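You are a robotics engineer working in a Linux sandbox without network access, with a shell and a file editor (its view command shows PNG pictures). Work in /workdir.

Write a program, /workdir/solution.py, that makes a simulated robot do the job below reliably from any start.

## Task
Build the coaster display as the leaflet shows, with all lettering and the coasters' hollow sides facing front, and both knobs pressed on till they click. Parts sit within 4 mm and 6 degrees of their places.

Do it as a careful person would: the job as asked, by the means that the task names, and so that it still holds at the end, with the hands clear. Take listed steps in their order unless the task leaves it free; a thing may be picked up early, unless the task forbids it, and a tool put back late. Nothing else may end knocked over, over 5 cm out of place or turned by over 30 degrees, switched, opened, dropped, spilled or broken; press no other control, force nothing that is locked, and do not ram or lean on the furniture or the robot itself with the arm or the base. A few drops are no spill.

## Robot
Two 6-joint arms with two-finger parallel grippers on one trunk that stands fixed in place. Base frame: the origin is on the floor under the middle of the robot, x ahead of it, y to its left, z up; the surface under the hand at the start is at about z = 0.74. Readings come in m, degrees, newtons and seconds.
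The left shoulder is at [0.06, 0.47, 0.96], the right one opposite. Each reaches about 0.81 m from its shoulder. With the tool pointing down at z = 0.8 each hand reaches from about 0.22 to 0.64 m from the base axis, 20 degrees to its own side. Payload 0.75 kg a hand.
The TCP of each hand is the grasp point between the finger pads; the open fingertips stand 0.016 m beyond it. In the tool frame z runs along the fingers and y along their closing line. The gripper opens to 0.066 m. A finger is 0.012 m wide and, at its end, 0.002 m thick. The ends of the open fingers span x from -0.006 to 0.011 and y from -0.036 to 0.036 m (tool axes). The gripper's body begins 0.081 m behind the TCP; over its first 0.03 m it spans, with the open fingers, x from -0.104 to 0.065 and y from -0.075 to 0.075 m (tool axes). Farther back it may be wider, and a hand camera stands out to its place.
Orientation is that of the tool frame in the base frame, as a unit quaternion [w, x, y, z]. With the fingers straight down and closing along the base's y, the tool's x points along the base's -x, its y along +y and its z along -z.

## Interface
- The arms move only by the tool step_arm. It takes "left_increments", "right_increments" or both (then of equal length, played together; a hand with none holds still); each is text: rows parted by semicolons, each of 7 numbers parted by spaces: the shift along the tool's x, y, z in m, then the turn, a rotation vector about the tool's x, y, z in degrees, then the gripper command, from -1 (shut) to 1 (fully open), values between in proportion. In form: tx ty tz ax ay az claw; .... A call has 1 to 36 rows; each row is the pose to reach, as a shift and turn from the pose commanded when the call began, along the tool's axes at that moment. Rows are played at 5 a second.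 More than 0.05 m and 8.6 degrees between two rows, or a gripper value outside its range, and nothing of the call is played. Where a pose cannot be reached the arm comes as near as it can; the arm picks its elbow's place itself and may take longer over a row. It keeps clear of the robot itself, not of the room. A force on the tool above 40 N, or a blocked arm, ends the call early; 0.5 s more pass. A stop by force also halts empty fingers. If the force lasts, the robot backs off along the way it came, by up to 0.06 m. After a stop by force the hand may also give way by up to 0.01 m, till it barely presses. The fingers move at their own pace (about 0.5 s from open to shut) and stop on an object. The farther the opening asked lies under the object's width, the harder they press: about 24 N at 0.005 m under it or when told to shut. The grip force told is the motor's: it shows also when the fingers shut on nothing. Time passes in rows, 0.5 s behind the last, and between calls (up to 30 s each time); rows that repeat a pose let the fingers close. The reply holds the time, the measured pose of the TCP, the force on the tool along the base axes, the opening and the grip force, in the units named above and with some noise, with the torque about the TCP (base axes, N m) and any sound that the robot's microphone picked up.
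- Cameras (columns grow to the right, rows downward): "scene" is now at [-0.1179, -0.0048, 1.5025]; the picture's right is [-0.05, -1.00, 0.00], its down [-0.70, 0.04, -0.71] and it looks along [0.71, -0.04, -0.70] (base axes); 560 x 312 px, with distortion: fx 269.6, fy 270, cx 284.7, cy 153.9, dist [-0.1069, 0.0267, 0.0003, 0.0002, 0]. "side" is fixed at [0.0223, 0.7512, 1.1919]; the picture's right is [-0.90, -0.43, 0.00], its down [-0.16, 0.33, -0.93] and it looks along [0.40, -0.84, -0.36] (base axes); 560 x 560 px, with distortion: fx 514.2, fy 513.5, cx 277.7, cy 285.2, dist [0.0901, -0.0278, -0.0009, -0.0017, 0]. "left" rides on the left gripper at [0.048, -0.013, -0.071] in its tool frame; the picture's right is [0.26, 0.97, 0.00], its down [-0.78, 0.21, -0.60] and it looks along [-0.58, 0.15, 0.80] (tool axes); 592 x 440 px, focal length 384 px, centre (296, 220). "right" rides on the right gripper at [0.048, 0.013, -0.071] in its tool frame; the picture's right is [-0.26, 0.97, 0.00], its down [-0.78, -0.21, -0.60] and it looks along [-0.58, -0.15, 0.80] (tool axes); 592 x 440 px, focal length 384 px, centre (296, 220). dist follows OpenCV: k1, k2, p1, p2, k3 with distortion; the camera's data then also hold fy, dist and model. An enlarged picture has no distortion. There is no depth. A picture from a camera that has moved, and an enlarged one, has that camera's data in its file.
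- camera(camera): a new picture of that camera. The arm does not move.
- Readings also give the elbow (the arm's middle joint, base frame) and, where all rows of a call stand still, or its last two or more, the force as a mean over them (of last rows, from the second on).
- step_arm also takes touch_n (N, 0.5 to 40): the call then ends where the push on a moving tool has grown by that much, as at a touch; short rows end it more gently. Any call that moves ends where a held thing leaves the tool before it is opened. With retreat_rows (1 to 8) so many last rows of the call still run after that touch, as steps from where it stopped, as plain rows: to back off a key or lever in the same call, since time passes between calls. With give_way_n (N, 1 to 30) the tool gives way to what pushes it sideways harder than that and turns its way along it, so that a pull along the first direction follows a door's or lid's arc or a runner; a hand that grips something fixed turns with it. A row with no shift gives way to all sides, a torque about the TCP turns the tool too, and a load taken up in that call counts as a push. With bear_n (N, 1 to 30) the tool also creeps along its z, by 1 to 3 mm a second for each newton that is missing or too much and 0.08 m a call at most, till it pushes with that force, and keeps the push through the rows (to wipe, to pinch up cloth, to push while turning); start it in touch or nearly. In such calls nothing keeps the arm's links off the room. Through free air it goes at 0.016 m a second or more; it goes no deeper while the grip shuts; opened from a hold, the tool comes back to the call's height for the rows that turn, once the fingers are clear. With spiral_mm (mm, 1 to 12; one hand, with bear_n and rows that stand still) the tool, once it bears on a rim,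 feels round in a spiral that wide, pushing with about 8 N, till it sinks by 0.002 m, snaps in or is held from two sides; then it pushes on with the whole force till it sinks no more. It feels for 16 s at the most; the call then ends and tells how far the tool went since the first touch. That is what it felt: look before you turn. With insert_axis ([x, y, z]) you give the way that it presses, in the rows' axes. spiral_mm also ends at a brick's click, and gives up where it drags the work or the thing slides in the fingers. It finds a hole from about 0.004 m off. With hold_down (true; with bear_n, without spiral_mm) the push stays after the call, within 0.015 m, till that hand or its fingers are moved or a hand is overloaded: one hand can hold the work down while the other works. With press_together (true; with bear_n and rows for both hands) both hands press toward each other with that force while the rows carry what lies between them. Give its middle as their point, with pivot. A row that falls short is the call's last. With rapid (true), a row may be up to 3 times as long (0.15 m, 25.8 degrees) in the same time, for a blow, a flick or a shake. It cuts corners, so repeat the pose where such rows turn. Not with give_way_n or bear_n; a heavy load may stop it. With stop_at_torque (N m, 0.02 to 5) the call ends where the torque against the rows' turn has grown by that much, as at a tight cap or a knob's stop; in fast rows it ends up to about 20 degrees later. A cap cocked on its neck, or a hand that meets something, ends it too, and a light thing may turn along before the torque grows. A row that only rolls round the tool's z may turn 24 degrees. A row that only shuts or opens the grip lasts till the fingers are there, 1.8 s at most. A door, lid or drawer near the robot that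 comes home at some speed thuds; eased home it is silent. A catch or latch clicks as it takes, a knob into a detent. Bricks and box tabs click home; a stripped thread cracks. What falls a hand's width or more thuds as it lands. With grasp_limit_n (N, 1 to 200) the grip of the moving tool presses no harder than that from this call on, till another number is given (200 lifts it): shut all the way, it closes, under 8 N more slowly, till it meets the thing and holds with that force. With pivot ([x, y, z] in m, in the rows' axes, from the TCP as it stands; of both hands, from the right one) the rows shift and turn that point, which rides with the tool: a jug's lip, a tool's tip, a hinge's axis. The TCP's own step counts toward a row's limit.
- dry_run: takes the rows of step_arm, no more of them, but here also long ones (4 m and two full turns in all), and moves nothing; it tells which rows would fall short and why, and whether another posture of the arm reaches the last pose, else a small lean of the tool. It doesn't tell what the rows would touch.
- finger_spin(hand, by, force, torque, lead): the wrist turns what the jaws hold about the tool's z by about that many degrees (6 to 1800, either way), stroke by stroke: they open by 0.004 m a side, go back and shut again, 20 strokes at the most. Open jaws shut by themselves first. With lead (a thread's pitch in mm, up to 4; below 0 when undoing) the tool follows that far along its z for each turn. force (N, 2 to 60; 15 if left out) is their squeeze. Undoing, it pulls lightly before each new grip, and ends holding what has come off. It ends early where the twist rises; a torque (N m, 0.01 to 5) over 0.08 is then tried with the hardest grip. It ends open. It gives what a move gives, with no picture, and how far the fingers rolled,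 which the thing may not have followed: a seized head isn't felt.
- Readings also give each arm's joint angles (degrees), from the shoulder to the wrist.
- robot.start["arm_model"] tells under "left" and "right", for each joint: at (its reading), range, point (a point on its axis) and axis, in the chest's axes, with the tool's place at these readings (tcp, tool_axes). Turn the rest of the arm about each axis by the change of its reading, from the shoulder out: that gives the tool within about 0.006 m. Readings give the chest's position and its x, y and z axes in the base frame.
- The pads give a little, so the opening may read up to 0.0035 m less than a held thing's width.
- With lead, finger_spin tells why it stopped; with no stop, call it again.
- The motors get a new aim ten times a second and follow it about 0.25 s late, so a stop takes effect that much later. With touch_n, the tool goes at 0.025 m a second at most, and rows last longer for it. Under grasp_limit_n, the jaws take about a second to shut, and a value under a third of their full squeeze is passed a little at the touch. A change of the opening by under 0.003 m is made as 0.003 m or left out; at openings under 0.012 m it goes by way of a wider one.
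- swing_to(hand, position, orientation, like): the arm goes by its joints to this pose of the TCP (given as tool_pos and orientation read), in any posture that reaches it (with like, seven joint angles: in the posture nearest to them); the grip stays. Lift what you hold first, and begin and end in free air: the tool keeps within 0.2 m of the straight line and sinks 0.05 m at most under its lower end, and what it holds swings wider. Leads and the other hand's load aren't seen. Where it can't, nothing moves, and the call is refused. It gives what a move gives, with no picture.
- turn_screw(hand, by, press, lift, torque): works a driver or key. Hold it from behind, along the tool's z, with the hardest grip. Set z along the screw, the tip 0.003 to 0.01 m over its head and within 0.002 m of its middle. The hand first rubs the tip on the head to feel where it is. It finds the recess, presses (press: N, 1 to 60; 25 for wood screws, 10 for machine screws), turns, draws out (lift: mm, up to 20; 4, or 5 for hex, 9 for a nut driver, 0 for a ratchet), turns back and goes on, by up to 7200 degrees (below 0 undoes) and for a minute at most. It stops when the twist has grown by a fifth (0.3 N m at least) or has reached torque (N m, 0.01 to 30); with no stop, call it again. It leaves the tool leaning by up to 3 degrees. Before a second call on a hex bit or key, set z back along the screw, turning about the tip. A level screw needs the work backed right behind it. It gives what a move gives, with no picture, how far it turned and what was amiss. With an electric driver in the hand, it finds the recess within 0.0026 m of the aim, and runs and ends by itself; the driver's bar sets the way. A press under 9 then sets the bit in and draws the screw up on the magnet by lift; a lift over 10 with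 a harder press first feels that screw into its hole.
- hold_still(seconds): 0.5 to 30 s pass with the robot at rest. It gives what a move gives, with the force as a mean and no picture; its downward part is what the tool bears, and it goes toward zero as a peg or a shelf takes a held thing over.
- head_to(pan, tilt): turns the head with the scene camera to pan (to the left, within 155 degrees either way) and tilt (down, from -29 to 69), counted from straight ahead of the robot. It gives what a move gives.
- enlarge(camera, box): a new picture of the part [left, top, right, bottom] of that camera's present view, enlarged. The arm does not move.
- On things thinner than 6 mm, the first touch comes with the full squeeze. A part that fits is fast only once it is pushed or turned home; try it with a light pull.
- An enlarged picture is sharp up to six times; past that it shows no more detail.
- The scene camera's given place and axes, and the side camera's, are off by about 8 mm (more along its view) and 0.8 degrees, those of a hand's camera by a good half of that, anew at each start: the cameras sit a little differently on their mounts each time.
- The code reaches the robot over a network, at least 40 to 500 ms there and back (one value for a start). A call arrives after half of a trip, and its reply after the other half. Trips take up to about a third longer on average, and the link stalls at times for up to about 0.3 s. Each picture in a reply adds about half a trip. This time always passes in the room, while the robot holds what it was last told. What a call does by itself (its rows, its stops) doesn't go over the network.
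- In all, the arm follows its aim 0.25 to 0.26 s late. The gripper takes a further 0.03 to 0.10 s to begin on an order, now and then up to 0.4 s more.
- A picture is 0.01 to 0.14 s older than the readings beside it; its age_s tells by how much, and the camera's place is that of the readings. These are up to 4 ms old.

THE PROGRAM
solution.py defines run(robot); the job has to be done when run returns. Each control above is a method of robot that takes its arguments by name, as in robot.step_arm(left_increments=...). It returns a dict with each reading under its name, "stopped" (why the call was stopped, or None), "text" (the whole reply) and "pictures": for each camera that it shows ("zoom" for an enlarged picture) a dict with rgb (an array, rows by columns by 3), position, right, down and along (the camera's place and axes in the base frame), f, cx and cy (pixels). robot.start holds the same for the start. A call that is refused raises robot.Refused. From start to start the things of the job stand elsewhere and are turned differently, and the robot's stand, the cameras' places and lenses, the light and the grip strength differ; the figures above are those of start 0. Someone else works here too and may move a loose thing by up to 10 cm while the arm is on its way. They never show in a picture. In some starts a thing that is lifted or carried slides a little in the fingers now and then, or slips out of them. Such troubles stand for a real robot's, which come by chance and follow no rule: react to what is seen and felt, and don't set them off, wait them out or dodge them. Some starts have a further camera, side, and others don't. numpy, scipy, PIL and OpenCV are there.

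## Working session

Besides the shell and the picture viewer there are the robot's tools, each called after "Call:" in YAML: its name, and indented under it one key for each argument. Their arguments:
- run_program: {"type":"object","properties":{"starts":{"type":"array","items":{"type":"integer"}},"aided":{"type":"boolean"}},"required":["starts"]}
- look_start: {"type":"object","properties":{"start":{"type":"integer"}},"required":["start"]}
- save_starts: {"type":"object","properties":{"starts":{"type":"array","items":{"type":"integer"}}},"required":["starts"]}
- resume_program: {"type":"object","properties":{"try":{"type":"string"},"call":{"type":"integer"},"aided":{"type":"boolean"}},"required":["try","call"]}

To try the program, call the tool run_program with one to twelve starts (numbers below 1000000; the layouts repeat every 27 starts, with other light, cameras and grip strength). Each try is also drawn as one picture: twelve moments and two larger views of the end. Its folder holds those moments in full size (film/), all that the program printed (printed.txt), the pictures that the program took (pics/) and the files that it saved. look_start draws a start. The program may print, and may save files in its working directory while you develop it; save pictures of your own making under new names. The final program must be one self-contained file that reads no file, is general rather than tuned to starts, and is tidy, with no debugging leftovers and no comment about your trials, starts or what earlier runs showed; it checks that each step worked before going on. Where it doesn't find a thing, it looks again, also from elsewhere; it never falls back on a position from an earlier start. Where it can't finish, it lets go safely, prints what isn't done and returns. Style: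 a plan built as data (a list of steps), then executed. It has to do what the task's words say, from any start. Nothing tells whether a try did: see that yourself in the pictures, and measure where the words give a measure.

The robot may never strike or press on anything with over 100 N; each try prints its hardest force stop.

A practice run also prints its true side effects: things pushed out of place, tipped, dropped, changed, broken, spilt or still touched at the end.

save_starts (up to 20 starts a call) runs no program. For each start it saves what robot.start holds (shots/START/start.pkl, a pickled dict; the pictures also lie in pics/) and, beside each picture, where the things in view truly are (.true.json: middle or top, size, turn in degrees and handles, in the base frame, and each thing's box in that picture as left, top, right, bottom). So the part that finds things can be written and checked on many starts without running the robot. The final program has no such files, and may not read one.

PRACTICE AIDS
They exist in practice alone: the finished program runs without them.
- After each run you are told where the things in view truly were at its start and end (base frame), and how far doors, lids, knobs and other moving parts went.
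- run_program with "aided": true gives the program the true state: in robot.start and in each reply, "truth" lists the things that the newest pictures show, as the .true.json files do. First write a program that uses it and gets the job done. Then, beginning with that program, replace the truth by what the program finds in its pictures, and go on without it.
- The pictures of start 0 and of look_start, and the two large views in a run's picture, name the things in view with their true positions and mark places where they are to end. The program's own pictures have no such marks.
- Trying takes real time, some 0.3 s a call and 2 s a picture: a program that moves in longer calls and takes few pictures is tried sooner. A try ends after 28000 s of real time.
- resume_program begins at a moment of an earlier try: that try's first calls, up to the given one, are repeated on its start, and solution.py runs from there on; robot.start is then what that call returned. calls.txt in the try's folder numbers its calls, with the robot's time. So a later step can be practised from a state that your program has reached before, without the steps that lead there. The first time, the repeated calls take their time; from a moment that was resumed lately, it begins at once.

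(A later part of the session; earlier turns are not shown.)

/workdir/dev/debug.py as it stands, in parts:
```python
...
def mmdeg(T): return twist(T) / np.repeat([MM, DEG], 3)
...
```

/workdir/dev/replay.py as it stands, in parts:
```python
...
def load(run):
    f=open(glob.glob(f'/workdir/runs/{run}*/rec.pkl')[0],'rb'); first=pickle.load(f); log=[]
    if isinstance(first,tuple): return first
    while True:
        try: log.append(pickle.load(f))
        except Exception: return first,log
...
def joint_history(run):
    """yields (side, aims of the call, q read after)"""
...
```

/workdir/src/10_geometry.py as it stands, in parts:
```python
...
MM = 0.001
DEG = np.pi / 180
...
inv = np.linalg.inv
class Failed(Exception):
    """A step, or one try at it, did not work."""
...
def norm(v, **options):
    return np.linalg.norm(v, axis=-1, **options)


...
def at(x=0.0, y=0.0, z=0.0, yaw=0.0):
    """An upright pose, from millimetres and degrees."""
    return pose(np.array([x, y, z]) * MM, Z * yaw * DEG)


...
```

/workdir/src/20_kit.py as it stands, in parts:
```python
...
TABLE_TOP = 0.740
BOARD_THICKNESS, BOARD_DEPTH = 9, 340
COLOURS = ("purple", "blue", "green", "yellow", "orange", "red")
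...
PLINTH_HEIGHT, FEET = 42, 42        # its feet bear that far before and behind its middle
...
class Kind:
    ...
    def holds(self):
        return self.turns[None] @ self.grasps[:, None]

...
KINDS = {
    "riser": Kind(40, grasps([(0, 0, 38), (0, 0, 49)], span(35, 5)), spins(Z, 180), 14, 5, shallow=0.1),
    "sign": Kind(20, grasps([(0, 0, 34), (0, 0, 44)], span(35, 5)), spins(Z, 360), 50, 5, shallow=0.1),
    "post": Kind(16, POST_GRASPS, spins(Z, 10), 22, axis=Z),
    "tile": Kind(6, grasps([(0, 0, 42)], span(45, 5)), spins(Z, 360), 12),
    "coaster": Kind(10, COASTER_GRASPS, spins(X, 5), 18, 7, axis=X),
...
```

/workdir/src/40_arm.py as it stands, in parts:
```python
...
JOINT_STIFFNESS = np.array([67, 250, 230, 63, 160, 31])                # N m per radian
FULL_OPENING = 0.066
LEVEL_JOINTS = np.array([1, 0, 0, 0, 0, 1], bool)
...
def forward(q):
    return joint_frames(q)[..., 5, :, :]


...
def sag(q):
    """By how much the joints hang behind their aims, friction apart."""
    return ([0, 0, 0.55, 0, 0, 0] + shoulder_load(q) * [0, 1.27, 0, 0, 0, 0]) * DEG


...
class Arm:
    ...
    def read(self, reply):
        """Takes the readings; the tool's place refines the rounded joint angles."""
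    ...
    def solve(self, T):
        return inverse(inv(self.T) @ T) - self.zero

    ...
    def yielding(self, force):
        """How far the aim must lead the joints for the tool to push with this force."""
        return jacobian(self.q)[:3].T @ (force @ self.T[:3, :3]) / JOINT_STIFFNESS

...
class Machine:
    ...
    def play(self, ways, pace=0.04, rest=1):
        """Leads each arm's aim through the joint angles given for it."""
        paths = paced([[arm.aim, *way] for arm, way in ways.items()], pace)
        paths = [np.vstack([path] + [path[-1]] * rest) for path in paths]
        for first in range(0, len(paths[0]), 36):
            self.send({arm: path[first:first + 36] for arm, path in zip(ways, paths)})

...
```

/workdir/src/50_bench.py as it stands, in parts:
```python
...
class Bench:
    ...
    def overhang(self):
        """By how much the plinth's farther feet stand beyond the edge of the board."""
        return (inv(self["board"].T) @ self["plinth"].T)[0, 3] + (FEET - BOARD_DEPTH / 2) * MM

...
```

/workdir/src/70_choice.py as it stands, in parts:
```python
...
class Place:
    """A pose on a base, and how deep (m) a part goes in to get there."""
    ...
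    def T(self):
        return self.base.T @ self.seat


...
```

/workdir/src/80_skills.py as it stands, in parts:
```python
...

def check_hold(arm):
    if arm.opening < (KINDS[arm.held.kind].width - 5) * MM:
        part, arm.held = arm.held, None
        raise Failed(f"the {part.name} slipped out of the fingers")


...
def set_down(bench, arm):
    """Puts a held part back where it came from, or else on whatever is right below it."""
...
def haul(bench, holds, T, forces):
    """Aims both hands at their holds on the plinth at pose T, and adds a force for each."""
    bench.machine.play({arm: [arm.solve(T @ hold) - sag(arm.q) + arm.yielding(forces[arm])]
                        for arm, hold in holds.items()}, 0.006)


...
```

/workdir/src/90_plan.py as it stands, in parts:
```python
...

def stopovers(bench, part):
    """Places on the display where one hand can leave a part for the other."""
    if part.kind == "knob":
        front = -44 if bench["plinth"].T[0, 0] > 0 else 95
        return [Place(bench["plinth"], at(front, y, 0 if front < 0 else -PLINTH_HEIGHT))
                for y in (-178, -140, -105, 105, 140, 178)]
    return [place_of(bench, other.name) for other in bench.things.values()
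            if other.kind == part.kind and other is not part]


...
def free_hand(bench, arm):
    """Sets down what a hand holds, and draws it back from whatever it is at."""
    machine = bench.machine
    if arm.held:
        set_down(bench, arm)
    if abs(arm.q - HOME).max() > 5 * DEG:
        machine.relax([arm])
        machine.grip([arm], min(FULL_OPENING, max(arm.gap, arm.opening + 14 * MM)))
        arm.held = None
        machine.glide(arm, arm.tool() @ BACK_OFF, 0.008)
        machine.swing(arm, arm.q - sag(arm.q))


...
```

Call:
run_program:
  starts: [60,65,72,73,74,80,63,66]
  aided: true

```text
start 60: the program ran to its end; ended at 1608 s after 913 calls; force stops 0; side effects: none; picture: runs/026_start60/film.png
truly, at the start (base frame, m): terrazzo display plinth middle [0.539, 0.085, 0.777], turned -91.0 degrees; slotted oak riser middle [0.414, 0.088, 0.771], turned -91.0 degrees; purple display coaster middle [0.42, -0.232, 0.8], turned -91.0 degrees; blue display coaster middle [0.582, -0.22, 0.8], turned -91.0 degrees; green display coaster middle [0.312, -0.23, 0.8], turned -91.0 degrees; yellow display coaster middle [0.474, -0.217, 0.8], turned -91.0 degrees; orange display coaster middle [0.366, -0.215, 0.8], turned -91.0 degrees; red display coaster middle [0.528, -0.235, 0.8], turned -91.0 degrees; sign post middle [0.575, 0.425, 0.852], turned -91.0 degrees; sign post middle [0.574, 0.355, 0.852], turned -91.0 degrees; header sign middle [0.347, 0.134, 0.769], turned 92.0 degrees; black price tile middle [0.395, 0.393, 0.774], turned -91.0 degrees; white price tile middle [0.335, 0.395, 0.774], turned -91.0 degrees; post knob middle [0.485, 0.426, 0.762], turned -91.0 degrees; post knob middle [0.498, 0.317, 0.762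], turned 67.0 degrees; coaster display work board middle [0.454, 0.087, 0.753], turned -91.0 degrees
truly, at the end (base frame, m): terrazzo display plinth middle [0.374, 0.058, 0.777], turned -93.0 degrees; slotted oak riser middle [0.411, 0.056, 0.813], turned 87.0 degrees; purple display coaster middle [0.417, 0.161, 0.868], turned -93.0 degrees; blue display coaster middle [0.412, 0.059, 0.868], turned -93.0 degrees; green display coaster middle [0.406, -0.047, 0.868], turned -93.0 degrees; yellow display coaster middle [0.368, 0.166, 0.823], turned -93.0 degrees; orange display coaster middle [0.362, 0.062, 0.823], turned -93.0 degrees; red display coaster middle [0.357, -0.044, 0.823], turned -93.0 degrees; sign post middle [0.419, 0.236, 0.871], turned -161.0 degrees; sign post middle [0.402, -0.123, 0.871], turned -165.0 degrees; header sign middle [0.411, 0.056, 0.943], turned -93.0 degrees; black price tile middle [0.329, 0.113, 0.8], turned -93.0 degrees; white price tile middle [0.323, 0.007, 0.8], turned -93.0 degrees; post knob middle [0.419, 0.236, 0.977], turned -28.0 degrees; post knob middle [0.402, -0.123, 0.977], turned 116.0 degrees
Trouble: the riser is not where it was. 74 | BUILT

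start 65: the program ran to its end; ended at 1483 s after 998 calls; force stops 0; side effects: none; picture: runs/026_start65/film.png
truly, at the start (base frame, m): terrazzo display plinth middle [0.497, -0.045, 0.777], turned -90.0 degrees; slotted oak riser middle [0.335, -0.007, 0.771], turned -90.0 degrees; purple display coaster middle [0.388, -0.365, 0.8], turned -90.0 degrees; blue display coaster middle [0.549, -0.348, 0.8], turned -90.0 degrees; green display coaster middle [0.28, -0.366, 0.8], turned -90.0 degrees; yellow display coaster middle [0.441, -0.349, 0.8], turned -90.0 degrees; orange display coaster middle [0.333, -0.35, 0.8], turned -90.0 degrees; red display coaster middle [0.496, -0.365, 0.8], turned -90.0 degrees; sign post middle [0.525, 0.296, 0.852], turned -90.0 degrees; sign post middle [0.525, 0.226, 0.852], turned -90.0 degrees; header sign middle [0.292, -0.046, 0.769], turned -90.0 degrees; black price tile middle [0.345, 0.259, 0.774], turned -90.0 degrees; white price tile middle [0.285, 0.259, 0.774], turned -90.0 degrees; post knob middle [0.459, 0.337, 0.762], turned 126.0 degrees; post knob middle [0.449, 0.223, 0.762], turned -90.0 degrees; coaster display work board middle [0.412, -0.045, 0.753], turned -90.0 degrees
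truly, at the end (base frame, m): terrazzo display plinth middle [0.366, -0.021, 0.777], turned -82.0 degrees; slotted oak riser middle [0.403, -0.016, 0.813], turned -82.0 degrees; purple display coaster middle [0.387, 0.092, 0.868], turned -82.0 degrees; blue display coaster middle [0.403, -0.019, 0.868], turned -82.0 degrees; green display coaster middle [0.418, -0.12, 0.868], turned -82.0 degrees; yellow display coaster middle [0.339, 0.083, 0.823], turned -82.0 degrees; orange display coaster middle [0.354, -0.021, 0.823], turned -82.0 degrees; red display coaster middle [0.369, -0.126, 0.823], turned -82.0 degrees; sign post middle [0.377, 0.162, 0.871], turned 149.0 degrees; sign post middle [0.429, -0.194, 0.871], turned -17.0 degrees; header sign middle [0.404, -0.016, 0.943], turned -82.0 degrees; black price tile middle [0.311, 0.024, 0.8], turned -82.0 degrees; white price tile middle [0.327, -0.081, 0.8], turned -82.0 degrees; post knob middle [0.377, 0.162, 0.977], turned -148.0 degrees; post knob middle [0.429, -0.194, 0.977], turned 83.0 degrees
Trouble: the move was stopped: stopped in row 3 (right hand): the arm was blocked; the com | BUILT

start 72: the program ran to its end; ended at 1477 s after 905 calls; force stops 0; side effects: none; picture: runs/026_start72/film.png
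truly, at the start (base frame, m): terrazzo display plinth middle [0.555, 0.055, 0.777], turned -91.0 degrees; slotted oak riser middle [0.43, 0.058, 0.771], turned -91.0 degrees; purple display coaster middle [0.436, -0.262, 0.8], turned -91.0 degrees; blue display coaster middle [0.598, -0.25, 0.8], turned -91.0 degrees; green display coaster middle [0.328, -0.26, 0.8], turned -91.0 degrees; yellow display coaster middle [0.49, -0.248, 0.8], turned -91.0 degrees; orange display coaster middle [0.382, -0.245, 0.8], turned -91.0 degrees; red display coaster middle [0.543, -0.265, 0.8], turned -91.0 degrees; sign post middle [0.593, 0.394, 0.852], turned -91.0 degrees; sign post middle [0.591, 0.324, 0.852], turned -91.0 degrees; header sign middle [0.35, 0.06, 0.769], turned -91.0 degrees; black price tile middle [0.412, 0.363, 0.774], turned -91.0 degrees; white price tile middle [0.352, 0.365, 0.774], turned -91.0 degrees; post knob middle [0.502, 0.412, 0.762], turned 93.0 degrees; post knob middle [0.493, 0.306, 0.762], turned 27.0 degrees; coaster display work board middle [0.47, 0.057, 0.753], turned -91.0 degrees
truly, at the end (base frame, m): terrazzo display plinth middle [0.376, 0.028, 0.777], turned -94.0 degrees; slotted oak riser middle [0.413, 0.026, 0.813], turned -94.0 degrees; purple display coaster middle [0.42, 0.131, 0.868], turned -94.0 degrees; blue display coaster middle [0.413, 0.023, 0.868], turned -94.0 degrees; green display coaster middle [0.407, -0.079, 0.868], turned -94.0 degrees; yellow display coaster middle [0.372, 0.135, 0.823], turned -94.0 degrees; orange display coaster middle [0.364, 0.026, 0.823], turned -94.0 degrees; red display coaster middle [0.358, -0.075, 0.823], turned -94.0 degrees; sign post middle [0.425, 0.205, 0.871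], turned -176.0 degrees; sign post middle [0.402, -0.154, 0.871], turned 163.0 degrees; header sign middle [0.413, 0.026, 0.943], turned -94.0 degrees; black price tile middle [0.332, 0.083, 0.8], turned -93.0 degrees; white price tile middle [0.325, -0.022, 0.8], turned -94.0 degrees; post knob middle [0.425, 0.205, 0.977], turned -20.0 degrees; post knob middle [0.402, -0.154, 0.977], turned 74.0 degrees
BUILT

start 73: the program ran to its end; ended at 1450 s after 959 calls; force stops 0; side effects: none; picture: runs/026_start73/film.png
truly, at the start (base frame, m): terrazzo display plinth middle [0.533, -0.039, 0.777], turned -91.0 degrees; slotted oak riser middle [0.41, -0.106, 0.771], turned -88.0 degrees; purple display coaster middle [0.416, -0.357, 0.8], turned -91.0 degrees; blue display coaster middle [0.578, -0.344, 0.8], turned -91.0 degrees; green display coaster middle [0.308, -0.355, 0.8], turned -91.0 degrees; yellow display coaster middle [0.47, -0.342, 0.8], turned -91.0 degrees; orange display coaster middle [0.362, -0.34, 0.8], turned -91.0 degrees; red display coaster middle [0.524, -0.359, 0.8], turned -91.0 degrees; sign post middle [0.568, 0.301, 0.852], turned -91.0 degrees; sign post middle [0.567, 0.231, 0.852], turned -91.0 degrees; header sign middle [0.324, 0.003, 0.769], turned 100.0 degrees; black price tile middle [0.388, 0.269, 0.774], turned -91.0 degrees; white price tile middle [0.328, 0.27, 0.774], turned -91.0 degrees; post knob middle [0.465, 0.358, 0.762], turned -174.0 degrees; post knob middle [0.479, 0.206, 0.762], turned -60.0 degrees; coaster display work board middle [0.448, -0.037, 0.753], turned -91.0 degrees
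truly, at the end (base frame, m): terrazzo display plinth middle [0.358, -0.007, 0.777], turned -89.0 degrees; slotted oak riser middle [0.395, -0.007, 0.813], turned 91.0 degrees; purple display coaster middle [0.394, 0.102, 0.868], turned -90.0 degrees; blue display coaster middle [0.395, -0.008, 0.868], turned -89.0 degrees; green display coaster middle [0.397, -0.11, 0.868], turned -89.0 degrees; yellow display coaster middle [0.345, 0.101, 0.823], turned -89.0 degrees; orange display coaster middle [0.346, -0.005, 0.823], turned -89.0 degrees; red display coaster middle [0.347, -0.111, 0.823], turned -89.0 degrees; sign post middle [0.393, 0.173, 0.871], turned -179.0 degrees; sign post middle [0.397, -0.187, 0.871], turned 164.0 degrees; header sign middle [0.396, -0.007, 0.943], turned -89.0 degrees; black price tile middle [0.31, 0.045, 0.8], turned -89.0 degrees; white price tile middle [0.311, -0.061, 0.8], turned -89.0 degrees; post knob middle [0.393, 0.173, 0.977], turned -97.0 degrees; post knob middle [0.397, -0.187, 0.977], turned -170.0 degrees
BUILT

start 74: the program ran to its end; ended at 405 s after 226 calls; force stops 0; side effects: none; picture: runs/026_start74/film.png
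truly, at the start (base frame, m): terrazzo display plinth middle [0.505, 0.013, 0.777], turned -90.0 degrees; slotted oak riser middle [0.38, 0.012, 0.771], turned -90.0 degrees; purple display coaster middle [0.394, -0.308, 0.8], turned -90.0 degrees; blue display coaster middle [0.556, -0.291, 0.8], turned -90.0 degrees; green display coaster middle [0.286, -0.309, 0.8], turned -90.0 degrees; yellow display coaster middle [0.448, -0.292, 0.8], turned -90.0 degrees; orange display coaster middle [0.34, -0.292, 0.8], turned -90.0 degrees; red display coaster middle [0.502, -0.307, 0.8], turned -90.0 degrees; sign post middle [0.533, 0.353, 0.852], turned -90.0 degrees; sign post middle [0.533, 0.283, 0.852], turned -90.0 degrees; header sign middle [0.311, 0.001, 0.769], turned 89.0 degrees; black price tile middle [0.353, 0.317, 0.774], turned -90.0 degrees; white price tile middle [0.293, 0.317, 0.774], turned -90.0 degrees; post knob middle [0.453, 0.408, 0.762], turned -139.0 degrees; post knob middle [0.463, 0.255, 0.762], turned 27.0 degrees; coaster display work board middle [0.42, 0.012, 0.753], turned -90.0 degrees
truly, at the end (base frame, m): terrazzo display plinth middle [0.505, 0.013, 0.777], turned -90.0 degrees; slotted oak riser middle [0.427, 0.456, 0.763], turned -180.0 degrees; purple display coaster middle [0.394, -0.308, 0.8], turned -90.0 degrees; blue display coaster middle [0.556, -0.291, 0.8], turned -90.0 degrees; green display coaster middle [0.286, -0.308, 0.8], turned -90.0 degrees; yellow display coaster middle [0.448, -0.292, 0.8], turned -90.0 degrees; orange display coaster middle [0.34, -0.292, 0.8], turned -90.0 degrees; red display coaster middle [0.502, -0.307, 0.8], turned -90.0 degrees; sign post middle [0.533, 0.353, 0.852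], turned -90.0 degrees; sign post middle [0.533, 0.283, 0.852], turned -90.0 degrees; header sign middle [0.308, -0.003, 0.769], turned 89.0 degrees; black price tile middle [0.353, 0.317, 0.774], turned -90.0 degrees; white price tile middle [0.293, 0.317, 0.774], turned -90.0 degrees; post knob middle [0.453, 0.408, 0.762], turned -139.0 degrees; post knob middle [0.463, 0.255, 0.762], turned 27.0 degrees
Trouble: the move was stopped: stopped in row 11 (right hand): the held thing left the too | Trouble: the sign is not where it was. 167 | Trouble: the sign is not where it was. 188 | Trouble: the sign is not where it was. 209 | UNDONE set_aside ('sign', 'knob 1', 'knob 2')

start 80: the program ran to its end; ended at 2284 s after 1578 calls; force stops 0; side effects: none; picture: runs/026_start80/film.png
truly, at the start (base frame, m): terrazzo display plinth middle [0.574, -0.046, 0.777], turned 88.0 degrees; slotted oak riser middle [0.462, -0.131, 0.771], turned 93.0 degrees; purple display coaster middle [0.488, -0.376, 0.8], turned -89.0 degrees; blue display coaster middle [0.65, -0.356, 0.8], turned -89.0 degrees; green display coaster middle [0.38, -0.379, 0.8], turned -89.0 degrees; yellow display coaster middle [0.542, -0.359, 0.8], turned -89.0 degrees; orange display coaster middle [0.434, -0.361, 0.8], turned -89.0 degrees; red display coaster middle [0.596, -0.373, 0.8], turned -89.0 degrees; sign post middle [0.614, 0.288, 0.852], turned -89.0 degrees; sign post middle [0.615, 0.218, 0.852], turned -89.0 degrees; header sign middle [0.387, -0.058, 0.769], turned -89.0 degrees; black price tile middle [0.434, 0.248, 0.774], turned -89.0 degrees; white price tile middle [0.374, 0.247, 0.774], turned -89.0 degrees; post knob middle [0.531, 0.332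, 0.762], turned 139.0 degrees; post knob middle [0.533, 0.225, 0.762], turned -35.0 degrees; coaster display work board middle [0.507, -0.055, 0.753], turned -89.0 degrees
truly, at the end (base frame, m): terrazzo display plinth middle [0.411, -0.025, 0.777], turned 92.0 degrees; slotted oak riser middle [0.375, -0.027, 0.813], turned 92.0 degrees; purple display coaster middle [0.379, -0.135, 0.868], turned 92.0 degrees; blue display coaster middle [0.374, -0.026, 0.868], turned 92.0 degrees; green display coaster middle [0.37, 0.082, 0.868], turned 93.0 degrees; yellow display coaster middle [0.428, -0.129, 0.823], turned 92.0 degrees; orange display coaster middle [0.423, -0.022, 0.823], turned 92.0 degrees; red display coaster middle [0.419, 0.084, 0.823], turned 93.0 degrees; sign post middle [0.367, 0.153, 0.871], turned -119.0 degrees; sign post middle [0.382, -0.207, 0.871], turned -165.0 degrees; header sign middle [0.375, -0.026, 0.943], turned 92.0 degrees; black price tile middle [0.462, -0.076, 0.8], turned 92.0 degrees; white price tile middle [0.457, 0.03, 0.8], turned 92.0 degrees; post knob middle [0.531, 0.333, 0.762], turned 139.0 degrees; post knob middle [0.535, 0.225, 0.762], turned -29.0 degrees
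Trouble: the knob 1 does not go in. 950 | Trouble: the knob 1 does not go in. 1148 | Trouble: the knob 1 does not go in. 1346 | Trouble: the knob 1 does not go in. 1538 | UNDONE mount ('knob 1', 'knob 2')

start 63: the program ran to its end; ended at 1589 s after 992 calls; force stops 0; side effects: none; picture: runs/026_start63/film.png
truly, at the start (base frame, m): terrazzo display plinth middle [0.496, -0.054, 0.777], turned -91.0 degrees; slotted oak riser middle [0.366, -0.035, 0.771], turned 82.0 degrees; purple display coaster middle [0.379, -0.372, 0.8], turned -91.0 degrees; blue display coaster middle [0.541, -0.359, 0.8], turned -91.0 degrees; green display coaster middle [0.271, -0.371, 0.8], turned -91.0 degrees; yellow display coaster middle [0.433, -0.357, 0.8], turned -91.0 degrees; orange display coaster middle [0.325, -0.356, 0.8], turned -91.0 degrees; red display coaster middle [0.487, -0.374, 0.8], turned -91.0 degrees; sign post middle [0.532, 0.285, 0.852], turned -91.0 degrees; sign post middle [0.531, 0.215, 0.852], turned -91.0 degrees; header sign middle [0.291, -0.051, 0.769], turned -91.0 degrees; black price tile middle [0.352, 0.253, 0.774], turned -91.0 degrees; white price tile middle [0.292, 0.254, 0.774], turned -91.0 degrees; post knob middle [0.442, 0.287, 0.762], turned -91.0 degrees; post knob middle [0.441, 0.217, 0.762], turned -91.0 degrees; coaster display work board middle [0.411, -0.053, 0.753], turned -91.0 degrees
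truly, at the end (base frame, m): terrazzo display plinth middle [0.359, -0.028, 0.777], turned -81.0 degrees; slotted oak riser middle [0.395, -0.022, 0.813], turned -82.0 degrees; purple display coaster middle [0.38, 0.084, 0.868], turned -82.0 degrees; blue display coaster middle [0.396, -0.025, 0.868], turned -82.0 degrees; green display coaster middle [0.411, -0.125, 0.868], turned -82.0 degrees; yellow display coaster middle [0.331, 0.078, 0.823], turned -81.0 degrees; orange display coaster middle [0.347, -0.033, 0.823], turned -82.0 degrees; red display coaster middle [0.362, -0.132, 0.823], turned -82.0 degrees; sign post middle [0.369, 0.155, 0.871], turned 161.0 degrees; sign post middle [0.422, -0.2, 0.871], turned -17.0 degrees; header sign middle [0.396, -0.023, 0.943], turned -82.0 degrees; black price tile middle [0.304, 0.017, 0.8], turned -82.0 degrees; white price tile middle [0.319, -0.088, 0.8], turned -82.0 degrees; post knob middle [0.369, 0.155, 0.977], turned 179.0 degrees; post knob middle [0.422, -0.2, 0.977], turned 113.0 degrees
Trouble: the move was stopped: stopped in row 3 (right hand): the arm was blocked; the com | BUILT

start 66: the program ran to its end; ended at 1321 s after 914 calls; force stops 0; side effects: none; picture: runs/026_start66/film.png
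truly, at the start (base frame, m): terrazzo display plinth middle [0.499, 0.016, 0.777], turned -90.0 degrees; slotted oak riser middle [0.36, 0.034, 0.771], turned -84.0 degrees; purple display coaster middle [0.387, -0.304, 0.8], turned -90.0 degrees; blue display coaster middle [0.549, -0.288, 0.8], turned -90.0 degrees; green display coaster middle [0.279, -0.304, 0.8], turned -90.0 degrees; yellow display coaster middle [0.441, -0.288, 0.8], turned -90.0 degrees; orange display coaster middle [0.333, -0.288, 0.8], turned -90.0 degrees; red display coaster middle [0.495, -0.304, 0.8], turned -90.0 degrees; sign post middle [0.529, 0.356, 0.852], turned -90.0 degrees; sign post middle [0.529, 0.286, 0.852], turned -90.0 degrees; header sign middle [0.294, 0.016, 0.769], turned -90.0 degrees; black price tile middle [0.349, 0.321, 0.774], turned -90.0 degrees; white price tile middle [0.289, 0.321, 0.774], turned -90.0 degrees; post knob middle [0.456, 0.365, 0.762], turned -63.0 degrees; post knob middle [0.449, 0.248, 0.762], turned 21.0 degrees; coaster display work board middle [0.414, 0.016, 0.753], turned -90.0 degrees
truly, at the end (base frame, m): terrazzo display plinth middle [0.373, 0.009, 0.777], turned -92.0 degrees; slotted oak riser middle [0.41, 0.007, 0.813], turned 87.0 degrees; purple display coaster middle [0.415, 0.112, 0.868], turned -93.0 degrees; blue display coaster middle [0.41, 0.008, 0.868], turned -93.0 degrees; green display coaster middle [0.405, -0.096, 0.868], turned -93.0 degrees; yellow display coaster middle [0.366, 0.117, 0.823], turned -92.0 degrees; orange display coaster middle [0.361, 0.013, 0.823], turned -92.0 degrees; red display coaster middle [0.357, -0.093, 0.823], turned -92.0 degrees; sign post middle [0.418, 0.188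, 0.871], turned -163.0 degrees; sign post middle [0.402, -0.172, 0.871], turned -138.0 degrees; header sign middle [0.41, 0.008, 0.943], turned -93.0 degrees; black price tile middle [0.328, 0.064, 0.8], turned -92.0 degrees; white price tile middle [0.323, -0.042, 0.8], turned -92.0 degrees; post knob middle [0.418, 0.188, 0.977], turned -165.0 degrees; post knob middle [0.402, -0.172, 0.977], turned 129.0 degrees
BUILT
```

```bash
cd /workdir; sed -n '/^sign/,$p' runs/026_start74/log.txt | cut -c1-200 | head -40; python - <<'E'
import sys; sys.argv=['x']
exec(open('/workdir/dev/replay.py').read())
s,log=load('026_start74')
for i,(n,k,r) in enumerate(log):
    if r.get('stopped'): print(i,r['text'][:900]); break
for j in range(i-8,i+12):
    n,k,r=log[j]; t=[x for x in r.get('truth') or [] if 'header' in x['name']]
    print(j,n,r.get('t'),r.get('right_opening'),r.get('right_tool_pos'),[(x['centre'],x['yaw']) for x in t])
E
```

```text
sign right 0.30 122
   follow sign 0.98 0.98 [ 0. -0.  0. -0. -0. -0.]
   look 6 sign 1.00 part [-0.21 -0.09  0.   -0.   -0.   -0.01] arm [-0.41  1.05 -0.51]
   follow sign 0.98 0.98 [ 0.  0.  0. -0.  0.  0.]
  grip 0.0196 [ 0.02  0.61  1.53  0.1   0.1  -0.1 ]
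Trouble: the move was stopped: stopped in row 11 (right hand): the held thing left the tool; the commanded pose is now the measured one. 139
   look 7 sign 0.23 part [ 3.74  1.36 -4.58  1.64 -3.97 -1.23] arm [ 0.46 -0.23 -2.69]
   follow board 0.51 0.45 [-11.5    0.07  -0.     0.    -0.    -0.5 ]
   follow riser 1.00 1.00 [-0. -0.  0.  0. -0. -0.]
   follow plinth 0.86 0.86 [ 0.   -0.   -0.   -0.01  0.    0.  ]
   follow knob 1 0.54 0.53 [ 1.51  1.49  0.    0.   -0.   -0.  ]
   follow knob 2 0.72 0.71 [ 1.51  1.49  0.    0.   -0.   -0.  ]
sign right 0.31 163
   look 8 sign 0.30 part [-0.57 -1.2   0.   -0.   -0.    0.49] arm [ 0.85  1.39 -1.87]
Trouble: the sign is not where it was. 167
   follow board 0.51 0.46 [-11.5    0.05  -0.     0.    -0.    -0.5 ]
   follow riser 1.00 1.00 [ 0.  0.  0. -0. -0.  0.]
   follow plinth 0.87 0.87 [-1.5   0.01  0.   -0.01  0.   -0.  ]
   follow knob 1 0.52 0.53 [ 1.51  1.49  0.    0.   -0.   -0.  ]
   follow knob 2 0.76 0.75 [ 1.51  1.49  0.    0.   -0.   -0.  ]
sign right 0.31 184
   look 9 sign 0.30 part [ 0.58 -1.21  0.   -0.   -0.    0.45] arm [0.03 0.38 0.05]
Trouble: the sign is not where it was. 188
   follow board 0.51 0.45 [-11.5    0.06  -0.     0.    -0.    -0.5 ]
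   follow riser 1.00 1.00 [ 0.  0. -0. -0. -0.  0.]
   follow plinth 0.87 0.86 [-1.5   0.01  0.   -0.01  0.   -0.  ]
   follow knob 1 0.52 0.53 [ 1.51  1.49  0.    0.   -0.   -0.  ]
   follow knob 2 0.72 0.71 [ 1.51  1.49  0.    0.   -0.    0.  ]
sign right 0.31 205
   look 10 sign 0.31 part [-0.03 -0.76  0.   -0.   -0.    0.54] arm [ 0.53  0.45 -1.07]
Trouble: the sign is not where it was. 209
   follow board 0.51 0.45 [-11.5    0.05  -0.    -0.    -0.    -0.5 ]
   follow riser 1.00 1.00 [ 0.  0.  0. -0. -0.  0.]
   follow plinth 0.86 0.86 [-1.5   0.01 -0.   -0.   -0.   -0.  ]
   follow knob 1 0.50 0.51 [ 1.51  1.49  0.   -0.   -0.    0.  ]
   follow knob 2 0.75 0.73 [ 0.01  1.5  -0.   -0.   -0.    0.  ]
UNDONE set_aside ('sign', 'knob 1', 'knob 2')
 cpu 81.678709966
138 t: 278.6
left_tool_pos: [0.2548, 0.4716, 1.0945]
left_orientation: [0.003, -0.001, 1.0, -0.002]
left_wrist_force: [1.2, -0.7, 0.1]
left_moment: [-0.02, 0.0, 0.01]
left_opening: 0.0496
left_grasp_force: 0.1
left_joint angles: [-0.7, -30.9, 0.0, 112.0, 0.2, 98.5, -0.6]
left_elbow: [-0.043, 0.469, 1.248]
right_tool_pos: [0.3048, 0.0018, 0.8189]
right_orientation: [0.032, 0.713, -0.701, -0.002]
right_wrist_force: [0.8, 0.1, -0.7]
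right_moment: [-0.02, -0.01, 0.0]
right_opening: 0.0
right_grasp_force: 25.7
right_joint angles: [62.1, 47.4, 0.0, 62.4, 1.2, 73.7, -29.3]
right_elbow: [0.1819, -0.239, 1.1191]
right joints allow a turn about the tool's z of: [200.0, -140.0]
chest position: [-0.0, -0.0001, 0.96]
chest axes: [[1.0, 0.0, 0.0], [0.0, 1.0, 0.0], [0.0, 0.0, 1.0]]
head pan, tilt: [14.0, 48.0]
stopped in row 11 (right hand): the held thing left the tool; the commanded pose is now the measu
130 step_arm 264.4 0.03 [0.307, 0.0063, 0.8034] [([0.311, 0.001, 0.769], 89.0)]
131 step_arm 265.9 0.03 [0.3056, 0.005, 0.7977] [([0.311, 0.001, 0.769], 89.0)]
132 step_arm 267.5 0.03 [0.3058, 0.0056, 0.7943] [([0.311, 0.001, 0.769], 89.0)]
133 step_arm 269.1 0.03 [0.306, 0.0043, 0.7894] [([0.311, 0.001, 0.769], 89.0)]
134 step_arm 270.7 0.03 [0.3066, 0.0029, 0.7859] [([0.311, 0.001, 0.769], 89.0)]
135 step_arm 272.3 0.03 [0.3064, 0.0028, 0.7852] [([0.311, 0.001, 0.769], 89.0)]
136 enlarge None None None [([0.311, 0.001, 0.769], 89.0)]
137 step_arm 275.4 0.0196 [0.3067, 0.0032, 0.7844] [([0.31, 0.001, 0.769], 89.0)]
138 step_arm 278.6 0.0 [0.3048, 0.0018, 0.8189] [([0.308, -0.003, 0.769], 89.0)]
139 step_arm 280.1 0.0 [0.3046, 0.0008, 0.819] [([0.308, -0.003, 0.769], 89.0)]
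140 step_arm 283.9 0.0 [0.3032, -0.0012, 0.8741] [([0.308, -0.003, 0.769], 89.0)]
141 step_arm 285.4 0.0 [0.3049, 0.0022, 0.8909] [([0.308, -0.003, 0.769], 89.0)]
142 swing_to 286.4 0.0 [0.3056, 0.003, 0.8909] [([0.308, -0.003, 0.769], 89.0)]
143 step_arm 288.1 0.0 [0.3081, 0.0066, 0.8243] [([0.308, -0.003, 0.769], 89.0)]
144 camera None None None [([0.308, -0.003, 0.769], 89.0)]
145 enlarge None None None [([0.308, -0.003, 0.769], 89.0)]
146 step_arm 291.1 0.0 [0.3081, 0.0065, 0.8239] [([0.308, -0.003, 0.769], 89.0)]
147 step_arm 292.9 0.014 [0.3076, 0.0067, 0.8241] [([0.308, -0.003, 0.769], 89.0)]
148 step_arm 295.4 0.014 [0.3064, 0.0082, 0.865] [([0.308, -0.003, 0.769], 89.0)]
149 swing_to 296.4 0.014 [0.3069, 0.0092, 0.8645] [([0.308, -0.003, 0.769], 89.0)]
```

```bash
cd /workdir; grep -n "^knob\|Trouble" runs/026_start80/log.txt | head; sed -n '/^knob 1/,/Trouble/p' runs/026_start80/log.txt | cut -c1-150 | head -60
```

```text
336:knob 1 left 6.94 795
415:Trouble: the knob 1 does not go in. 950
431:knob 1 left 6.90 992
509:Trouble: the knob 1 does not go in. 1148
525:knob 1 left 6.95 1190
606:Trouble: the knob 1 does not go in. 1346
621:knob 1 left 6.98 1388
698:Trouble: the knob 1 does not go in. 1538
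knob 1 left 6.94 795
   follow knob 1 0.00 0.00 [-7.42  2.73  0.    0.    0.   -0.  ]
   look 92 knob 1 0.99 part [-0.4   0.15  0.   -0.    0.    0.  ] arm [0.02 0.28 0.77]
   follow knob 1 0.00 0.00 [-126.26 -118.62   -0.      0.      0.      0.  ]
  grip 0.0238 [ 0.92 -0.65  1.32  0.09  0.02  0.26]
   look 93 knob 1 0.93 part [ 1.35  0.4  -0.8  -0.04  0.03 -0.3 ] arm [ 0.8   0.92 -0.35]
   follow plinth 0.92 0.56 [12.48 -0.65  0.   -0.11  0.01  3.5 ]
   look 94 knob 1 0.98 part [ 0.15  0.23  1.28  0.03 -0.08 -0.12] arm [ 0.32 -0.19  1.23]
   look 95 knob 1 0.87 part [-0.8   0.13 -0.25  0.01  0.04 -0.04] arm [-0.04  0.86 -0.21]
   entry [-3.22  0.32  2.86  0.18  0.94 -0.34] [-1.2  5.2  1.7]
   3 [-2.58 -0.02 -0.4   0.07  0.76 -0.44] [-2.3  6.5  1.2]
   0 [-2.44 -0.26 -4.41 -0.03  0.67 -0.26] [-2.7  6.8  3. ]
   -3 [-1.83 -0.39 -6.69 -0.04  0.55 -0.36] [-2.5  6.5  1.2]
   -6 [-2.01 -0.34 -8.81  0.01  0.63 -0.45] [-2.1  5.9  1.4]
   -9 [-0.93  0.23 -9.34  0.11  0.27 -0.39] [0.5 0.8 1.7]
   -12 [-0.    0.27 -9.54  0.21 -0.02 -0.21] [-1.2  2.8  3.4]
   -15 [ 0.31  0.46 -9.64  0.22 -0.06 -0.2 ] [-3.   8.4  7.8]
   look 96 knob 1 0.97 part [-0.65 -0.81  0.68 -0.11 -0.02 -0.18] arm [-0.46  0.47  0.39]
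   seen [-0.4  -0.26 -8.98  0.12 -0.08 -0.35] [-3.   8.4  7.8]
   follow plinth 0.90 0.50 [ 0.    0.    0.   -0.11  0.01  0.  ]
   look 97 knob 1 0.97 part [-0.42 -0.07  1.45  0.11  0.04 -0.09] arm [-0.25  0.44  1.63]
   look 98 knob 1 0.87 part [-0.67  0.2  -0.15  0.06  0.07 -0.1 ] arm [ 0.07  0.72 -0.16]
   entry [ 0.09 -1.41  2.54 -0.31  0.1  -0.19] [-0.9  5.1  1.2]
   0 [-0.25  0.05 -0.61  0.14  0.21 -0.3 ] [-0.9  4.1  1.6]
   -3 [-0.21  0.04 -2.89  0.16  0.2  -0.33] [-0.9  3.1  1.6]
   -6 [-1.66 -0.45 -8.35 -0.04  0.5  -0.18] [-2.4  6.4  1.2]
   -9 [-1.12 -0.15 -9.35  0.12  0.43 -0.26] [-3.   7.2  4.2]
   -12 [ 0.37  0.31 -9.57  0.19  0.05 -0.23] [-2.9  7.3  4.6]
   -15 [ 1.84  0.72 -9.15  0.42 -0.13 -0.38] [-3.6  8.3  6.7]
   look 99 knob 1 0.99 part [-0.6  -0.6   0.26 -0.17 -0.08 -0.02] arm [-0.35  0.49  0.04]
   seen [ 1.22  0.24 -8.9   0.25 -0.21 -0.37] [-3.6  8.3  6.7]
   follow plinth 0.88 0.50 [ 0.    0.    0.   -0.1   0.01  0.  ]
   look 100 knob 1 0.96 part [ 0.25  0.11  1.99  0.09 -0.11 -0.06] arm [ 0.02 -0.22  2.12]
   look 101 knob 1 0.92 part [-0.73  0.15 -0.45  0.1   0.12 -0.03] arm [-0.18  0.86 -0.36]
   entry [-1.96 -2.64  2.89  0.06  0.63 -0.33] [-2.1  7.3  1. ]
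   3 [-2.02 -2.72  0.08  0.1   0.76 -0.42] [-2.6  7.   1.7]
   0 [-2.11 -2.85 -2.9   0.06  0.84 -0.46] [-1.8  5.9  2.1]
   -3 [-2.01 -2.65 -5.21  0.05  0.79 -0.38] [-1.9  4.6  2. ]
   -6 [-2.11 -2.83 -8.35  0.06  0.78 -0.32] [-1.8  6.1  1.6]
   -9 [-0.6  -2.97 -9.28  0.09  0.37 -0.51] [-2.7  5.9  1.8]
   -12 [ 0.93 -2.51 -9.21  0.13 -0.09 -0.41] [-1.4  2.6  3.1]
   -15 [ 1.99 -1.78 -9.2   0.35 -0.17 -0.5 ] [-2.   5.1  5.9]
   look 102 knob 1 0.96 part [-0.44 -1.09  0.3  -0.21 -0.18 -0.1 ] arm [-0.71  0.34  0.07]
   seen [ 1.52 -2.72 -8.91  0.13 -0.35 -0.58] [-2.   5.1  5.9]
   follow plinth 0.85 0.49 [ 0.    0.    0.   -0.1   0.01 -0.  ]
   look 103 knob 1 0.98 part [ 0.35  0.23  1.9   0.11 -0.09 -0.1 ] arm [ 0.08 -0.3   2.04]
   look 104 knob 1 0.99 part [-0.54 -0.03 -0.16  0.06  0.06 -0.13] arm [-0.14  0.57 -0.11]
   entry [-2.57  1.25 -0.14 -0.35  0.71  0.06] [-1.7  6.8  1.3]
   0 [-0.42  2.8  -1.38  0.1   0.24 -0.03] [-0.1  1.8  1.2]
   -3 [-0.55  2.72 -3.58  0.11  0.26 -0.05] [-1.4  3.1  1.3]
   -6 [-0.92  2.34 -7.51  0.08  0.4  -0.09] [-1.4  4.9  0.5]
   -9 [ 0.27  2.39 -8.25  0.09 -0.02 -0.04] [-0.3  1.2  1. ]
   -12 [ 0.14  2.31 -9.36  0.12  0.04 -0.02] [-2.1  6.8  4.3]
   -15 [ 1.02  2.7  -9.36  0.22 -0.11 -0.01] [-4.1 10.8  7.9]
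   look 105 knob 1 0.95 part [-0.6  -0.56  0.42 -0.04  0.01 -0.15] arm [-0.37  0.45  0.18]
   seen [ 0.3   2.11 -8.95  0.18 -0.1  -0.18] [-4.1 10.8  7.9]
   follow plinth 0.88 0.46 [ 0.07  1.5  -0.   -0.1   0.01  0.  ]
   look 106 knob 1 0.99 part [ 0.38 -0.03  1.77  0.1  -0.05 -0.08] arm [-0.13 -0.34  1.92]
   look 107 knob 1 0.95 part [-0.51 -0.09  0.2   0.    0.03 -0.08] arm [-0.15  0.56  0.22]
   entry [ 2.96  0.06  3.59 -0.06 -0.26 -0.  ] [-1.4  3.9  1.2]
```

```bash
cd /workdir; grep -B14 -A12 "Trouble" runs/026_start65/log.txt | cut -c1-170; grep -B3 "Trouble" runs/026_start63/log.txt | cut -c1-170
```

```text
   haul 118 [(array([13.1, -6.1, -5. ]), 1), (array([15.8,  3.6, -5.3]), 1)]
   haul 110 [(array([13.6, -6.2, -4.4]), 1), (array([15.1,  1.6, -4.9]), 1)]
   haul 103 [(array([10.6, -1.8, -3.1]), 1), (array([18.1,  2.1, -4.6]), 1)]
   haul 95 [(array([11.9, -4.6, -3.2]), 1), (array([16.6, -0.4, -5.1]), 1)]
   haul 87 [(array([11. , -4.2, -3.3]), 1), (array([17.1,  1.9, -5.4]), 1)]
   haul 79 [(array([12.2, -4.6, -3.1]), 1), (array([20.2,  1.2, -4. ]), 1)]
   haul 72 [(array([ 8.4, -3. , -2.2]), 1), (array([18.7,  0.7, -4.1]), 1)]
   haul 63 [(array([ 9.7, -2.9, -1.8]), 1), (array([20.3,  0. , -5. ]), 1)]
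   haul 54 [(array([11.4, -4.6, -3.9]), 1), (array([17.8, -2.1, -2.4]), 1)]
   haul 47 [(array([ 7.9, -2.1, -0.4]), 2), (array([20.7,  0.2, -4.5]), 1)]
   haul 40 [(array([ 9.8, -5.2,  0.3]), 1), (array([18. , -3.7, -3.4]), 1)]
   haul 32 [(array([ 9.8, -5.1,  0.1]), 2), (array([19.3, -3.1, -2. ]), 1)]
   haul 25 [(array([ 6.4, -4.4,  0.1]), 1), (array([20.2, -2.5, -3.9]), 1)]
   haul 19 [(array([ 7.3, -5.9,  0.3]), 2), (array([20. , -5.1, -1.5]), 1)]
Trouble: the move was stopped: stopped in row 3 (right hand): the arm was blocked; the commanded pose is now the measured one. 200
   follow board 0.62 0.52 [-5.    0.08 -0.   -0.   -0.    0.5 ]
   follow riser 1.00 1.00 [0.02 1.5  0.   0.   0.   0.  ]
   follow sign 0.95 0.95 [ 0.  0. -0.  0. -0.  0.]
   follow plinth 0.88 0.96 [-1.48  0.21 -0.    0.   -0.01  1.  ]
   follow knob 1 0.96 0.95 [-1.5   0.02 -0.   -0.   -0.    0.  ]
   follow knob 2 0.88 0.87 [ 0.02  1.5  -0.   -0.   -0.    0.  ]
left [0.0, 1.5]
right [0.0, 1.5]
   follow plinth 0.96 0.96 [ 0.   -0.   -0.    0.   -0.01 -0.  ]
   look 14 plinth 0.98 part [-0.2  -0.03  0.06  0.   -0.    0.05] arm [ 0.32 -1.   -0.34]
   follow plinth 0.96 0.96 [-0. -0.  0. -0. -0. -0.]
   follow plinth 0.96 0.96 [-0. -0.  0. -0. -0. -0.]
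   haul 39 [(array([ 7.3, -4.3, -1.8]), 1), (array([21.6,  1.3, -5.2]), 1)]
   haul 32 [(array([ 7.3, -5.7, -4.7]), 1), (array([18.5, -4.3, -1.9]), 1)]
   haul 24 [(array([ 5.8, -5.6, -3.7]), 1), (array([22. , -1.9, -3.3]), 1)]
Trouble: the move was stopped: stopped in row 3 (right hand): the arm was blocked; the commanded pose is now the measured one. 198
```

```bash
cd /workdir; python - <<'E'
import sys; sys.argv=['x']
exec(open('/workdir/dev/replay.py').read())
for run in ('026_start65','026_start63','023_start48'):
    out=[]
    for s,old,aims,q,r in joint_history(run):
        d=mmdeg(inv(forward(q))@forward(aims[-1]))
        if norm(d[:3])>38 or r['stopped']: out.append((s[0],round(r['t']),int(norm(d[:3])),int(norm(d[3:])),((aims[-1]-q)/DEG).round().astype(int).tolist(),'STOP' if r['stopped'] else ''))
        if r['stopped'] and s=='right': break
    print(run,len(out)); [print('  ',o) for o in sorted(out,key=lambda o:-o[2])[:4]+[o for o in out if o[-1]]]
E
```

```text
026_start65 17
   ('r', 343, 79, 7, [8, -2, 1, 1, 1, 1], 'STOP')
   ('r', 342, 73, 7, [7, -2, 1, 1, 1, 0], '')
   ('r', 341, 70, 6, [7, -2, 1, 1, 1, 1], '')
   ('r', 339, 67, 6, [7, -2, 1, 2, 1, 0], '')
   ('l', 343, 14, 1, [0, -2, 0, 1, 1, 0], 'STOP')
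   ('r', 343, 79, 7, [8, -2, 1, 1, 1, 1], 'STOP')
026_start63 15
   ('r', 364, 76, 6, [8, -2, 1, 2, 1, 1], 'STOP')
   ('r', 362, 71, 6, [7, -2, 1, 1, 1, 1], '')
   ('r', 361, 66, 5, [7, -2, 0, 2, 1, 0], '')
   ('r', 359, 65, 6, [6, -2, 1, 1, 1, 0], '')
   ('l', 364, 17, 1, [1, -2, 0, 0, 0, 0], 'STOP')
   ('r', 364, 76, 6, [8, -2, 1, 2, 1, 1], 'STOP')
023_start48 68
   ('r', 619, 93, 7, [6, -6, 0, 1, 0, 0], '')
   ('r', 621, 93, 7, [6, -5, -1, 1, 1, 0], '')
   ('r', 622, 93, 7, [6, -5, 0, 1, 1, 0], '')
   ('r', 617, 92, 7, [5, -5, -1, 0, 1, 0], '')
```

```bash
cd /workdir; python - <<'E'
def sub(f,a,b,n=1):
    s=open(f).read(); assert a in s,(f,a); open(f,'w').write(s.replace(a,b,n))
f='src/80_skills.py'
sub(f,'''def check_hold(arm):
    if arm.opening < (KINDS[arm.held.kind].width - 5) * MM:
        part, arm.held = arm.held, None
        raise Failed(f"the {part.name} slipped out of the fingers")
''','''def has_lost(arm):
    return arm.opening < (KINDS[arm.held.kind].width - 5) * MM


def check_hold(arm):
    if has_lost(arm):
        raise Failed(f"the {arm.held.name} slipped out of the fingers")
''')
sub(f,'''    bench.machine.play({arm: [arm.solve(T @ hold) - sag(arm.q) + arm.yielding(forces[arm])]
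                        for arm, hold in holds.items()}, 0.006)''','''    aims = {arm: arm.solve(T @ hold) - sag(arm.q) + arm.yielding(forces[arm]) for arm, hold in holds.items()}
    bench.machine.play({arm: [np.clip(aim, arm.q - MOST_LEAD, arm.q + MOST_LEAD)]
                        for arm, aim in aims.items()}, 0.006)''')
sub('src/40_arm.py','FULL_OPENING = 0.066','MOST_LEAD = 6.8 * DEG                                                   # an arm that trails by more is blocked\nFULL_OPENING = 0.066')
f='src/90_plan.py'
sub(f,'''    if arm.held:
        set_down(bench, arm)
''','''    if arm.held and has_lost(arm):
        arm.held.T, arm.held.base, arm.held = arm.origin.T, arm.origin.base, None
    if arm.held:
        set_down(bench, arm)
''')
sub(f,'''        front = -44 if bench["plinth"].T[0, 0] > 0 else 95
        return [Place(bench["plinth"], at(front, y, 0 if front < 0 else -PLINTH_HEIGHT))
                for y in (-178, -140, -105, 105, 140, 178)]
''','''        plinth, ys = bench["plinth"], (-178, -140, -105, 105, 140, 178)
        if plinth.T[0, 0] > 0:
            return [Place(plinth, at(-44, y)) for y in ys]
        return floor_places(bench, [plinth.T @ at(x, y) for x in (95, 120) for y in ys])
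''')
sub(f,'''def stopovers(''','''def floor_places(bench, poses):
    """The places on the board or the table under these poses, save those at the board's edge."""
    places = []
    for seat in inv(bench["board"].T) @ poses:
        beyond = (abs(seat[:2, 3]) / MM - BOARD_HALF).max()
        seat[2, 3] = -BOARD_THICKNESS * MM * (beyond > 0)
        if not -11 < beyond < 17:
            places.append(Place(bench.table if beyond > 0 else bench["board"], seat))
    return places


def stopovers(''')
sub('src/20_kit.py','BOARD_THICKNESS, BOARD_DEPTH = 9, 340','BOARD_THICKNESS, BOARD_HALF = 9, (170, 400)')
sub('src/50_bench.py','BOARD_DEPTH / 2','BOARD_HALF[0]')
E
grep -n "table.T\|self.table" src/*.py
```

```text
src/50_bench.py:16:        self.lens = self.head = self.white = self.table = None
src/50_bench.py:91:            bases = [(body.base, 0), (board, 0), (self.table, -BOARD_THICKNESS)]
src/50_bench.py:110:        self.head, self.table = wide[0].T, Body(SURROUNDINGS, board.T)
src/50_bench.py:122:            self.head, self.table.T = views[0].T, board.T
src/50_bench.py:131:        return body.kind in ("plinth", "riser", "sign") and body.base in (self["board"], self.table)
```

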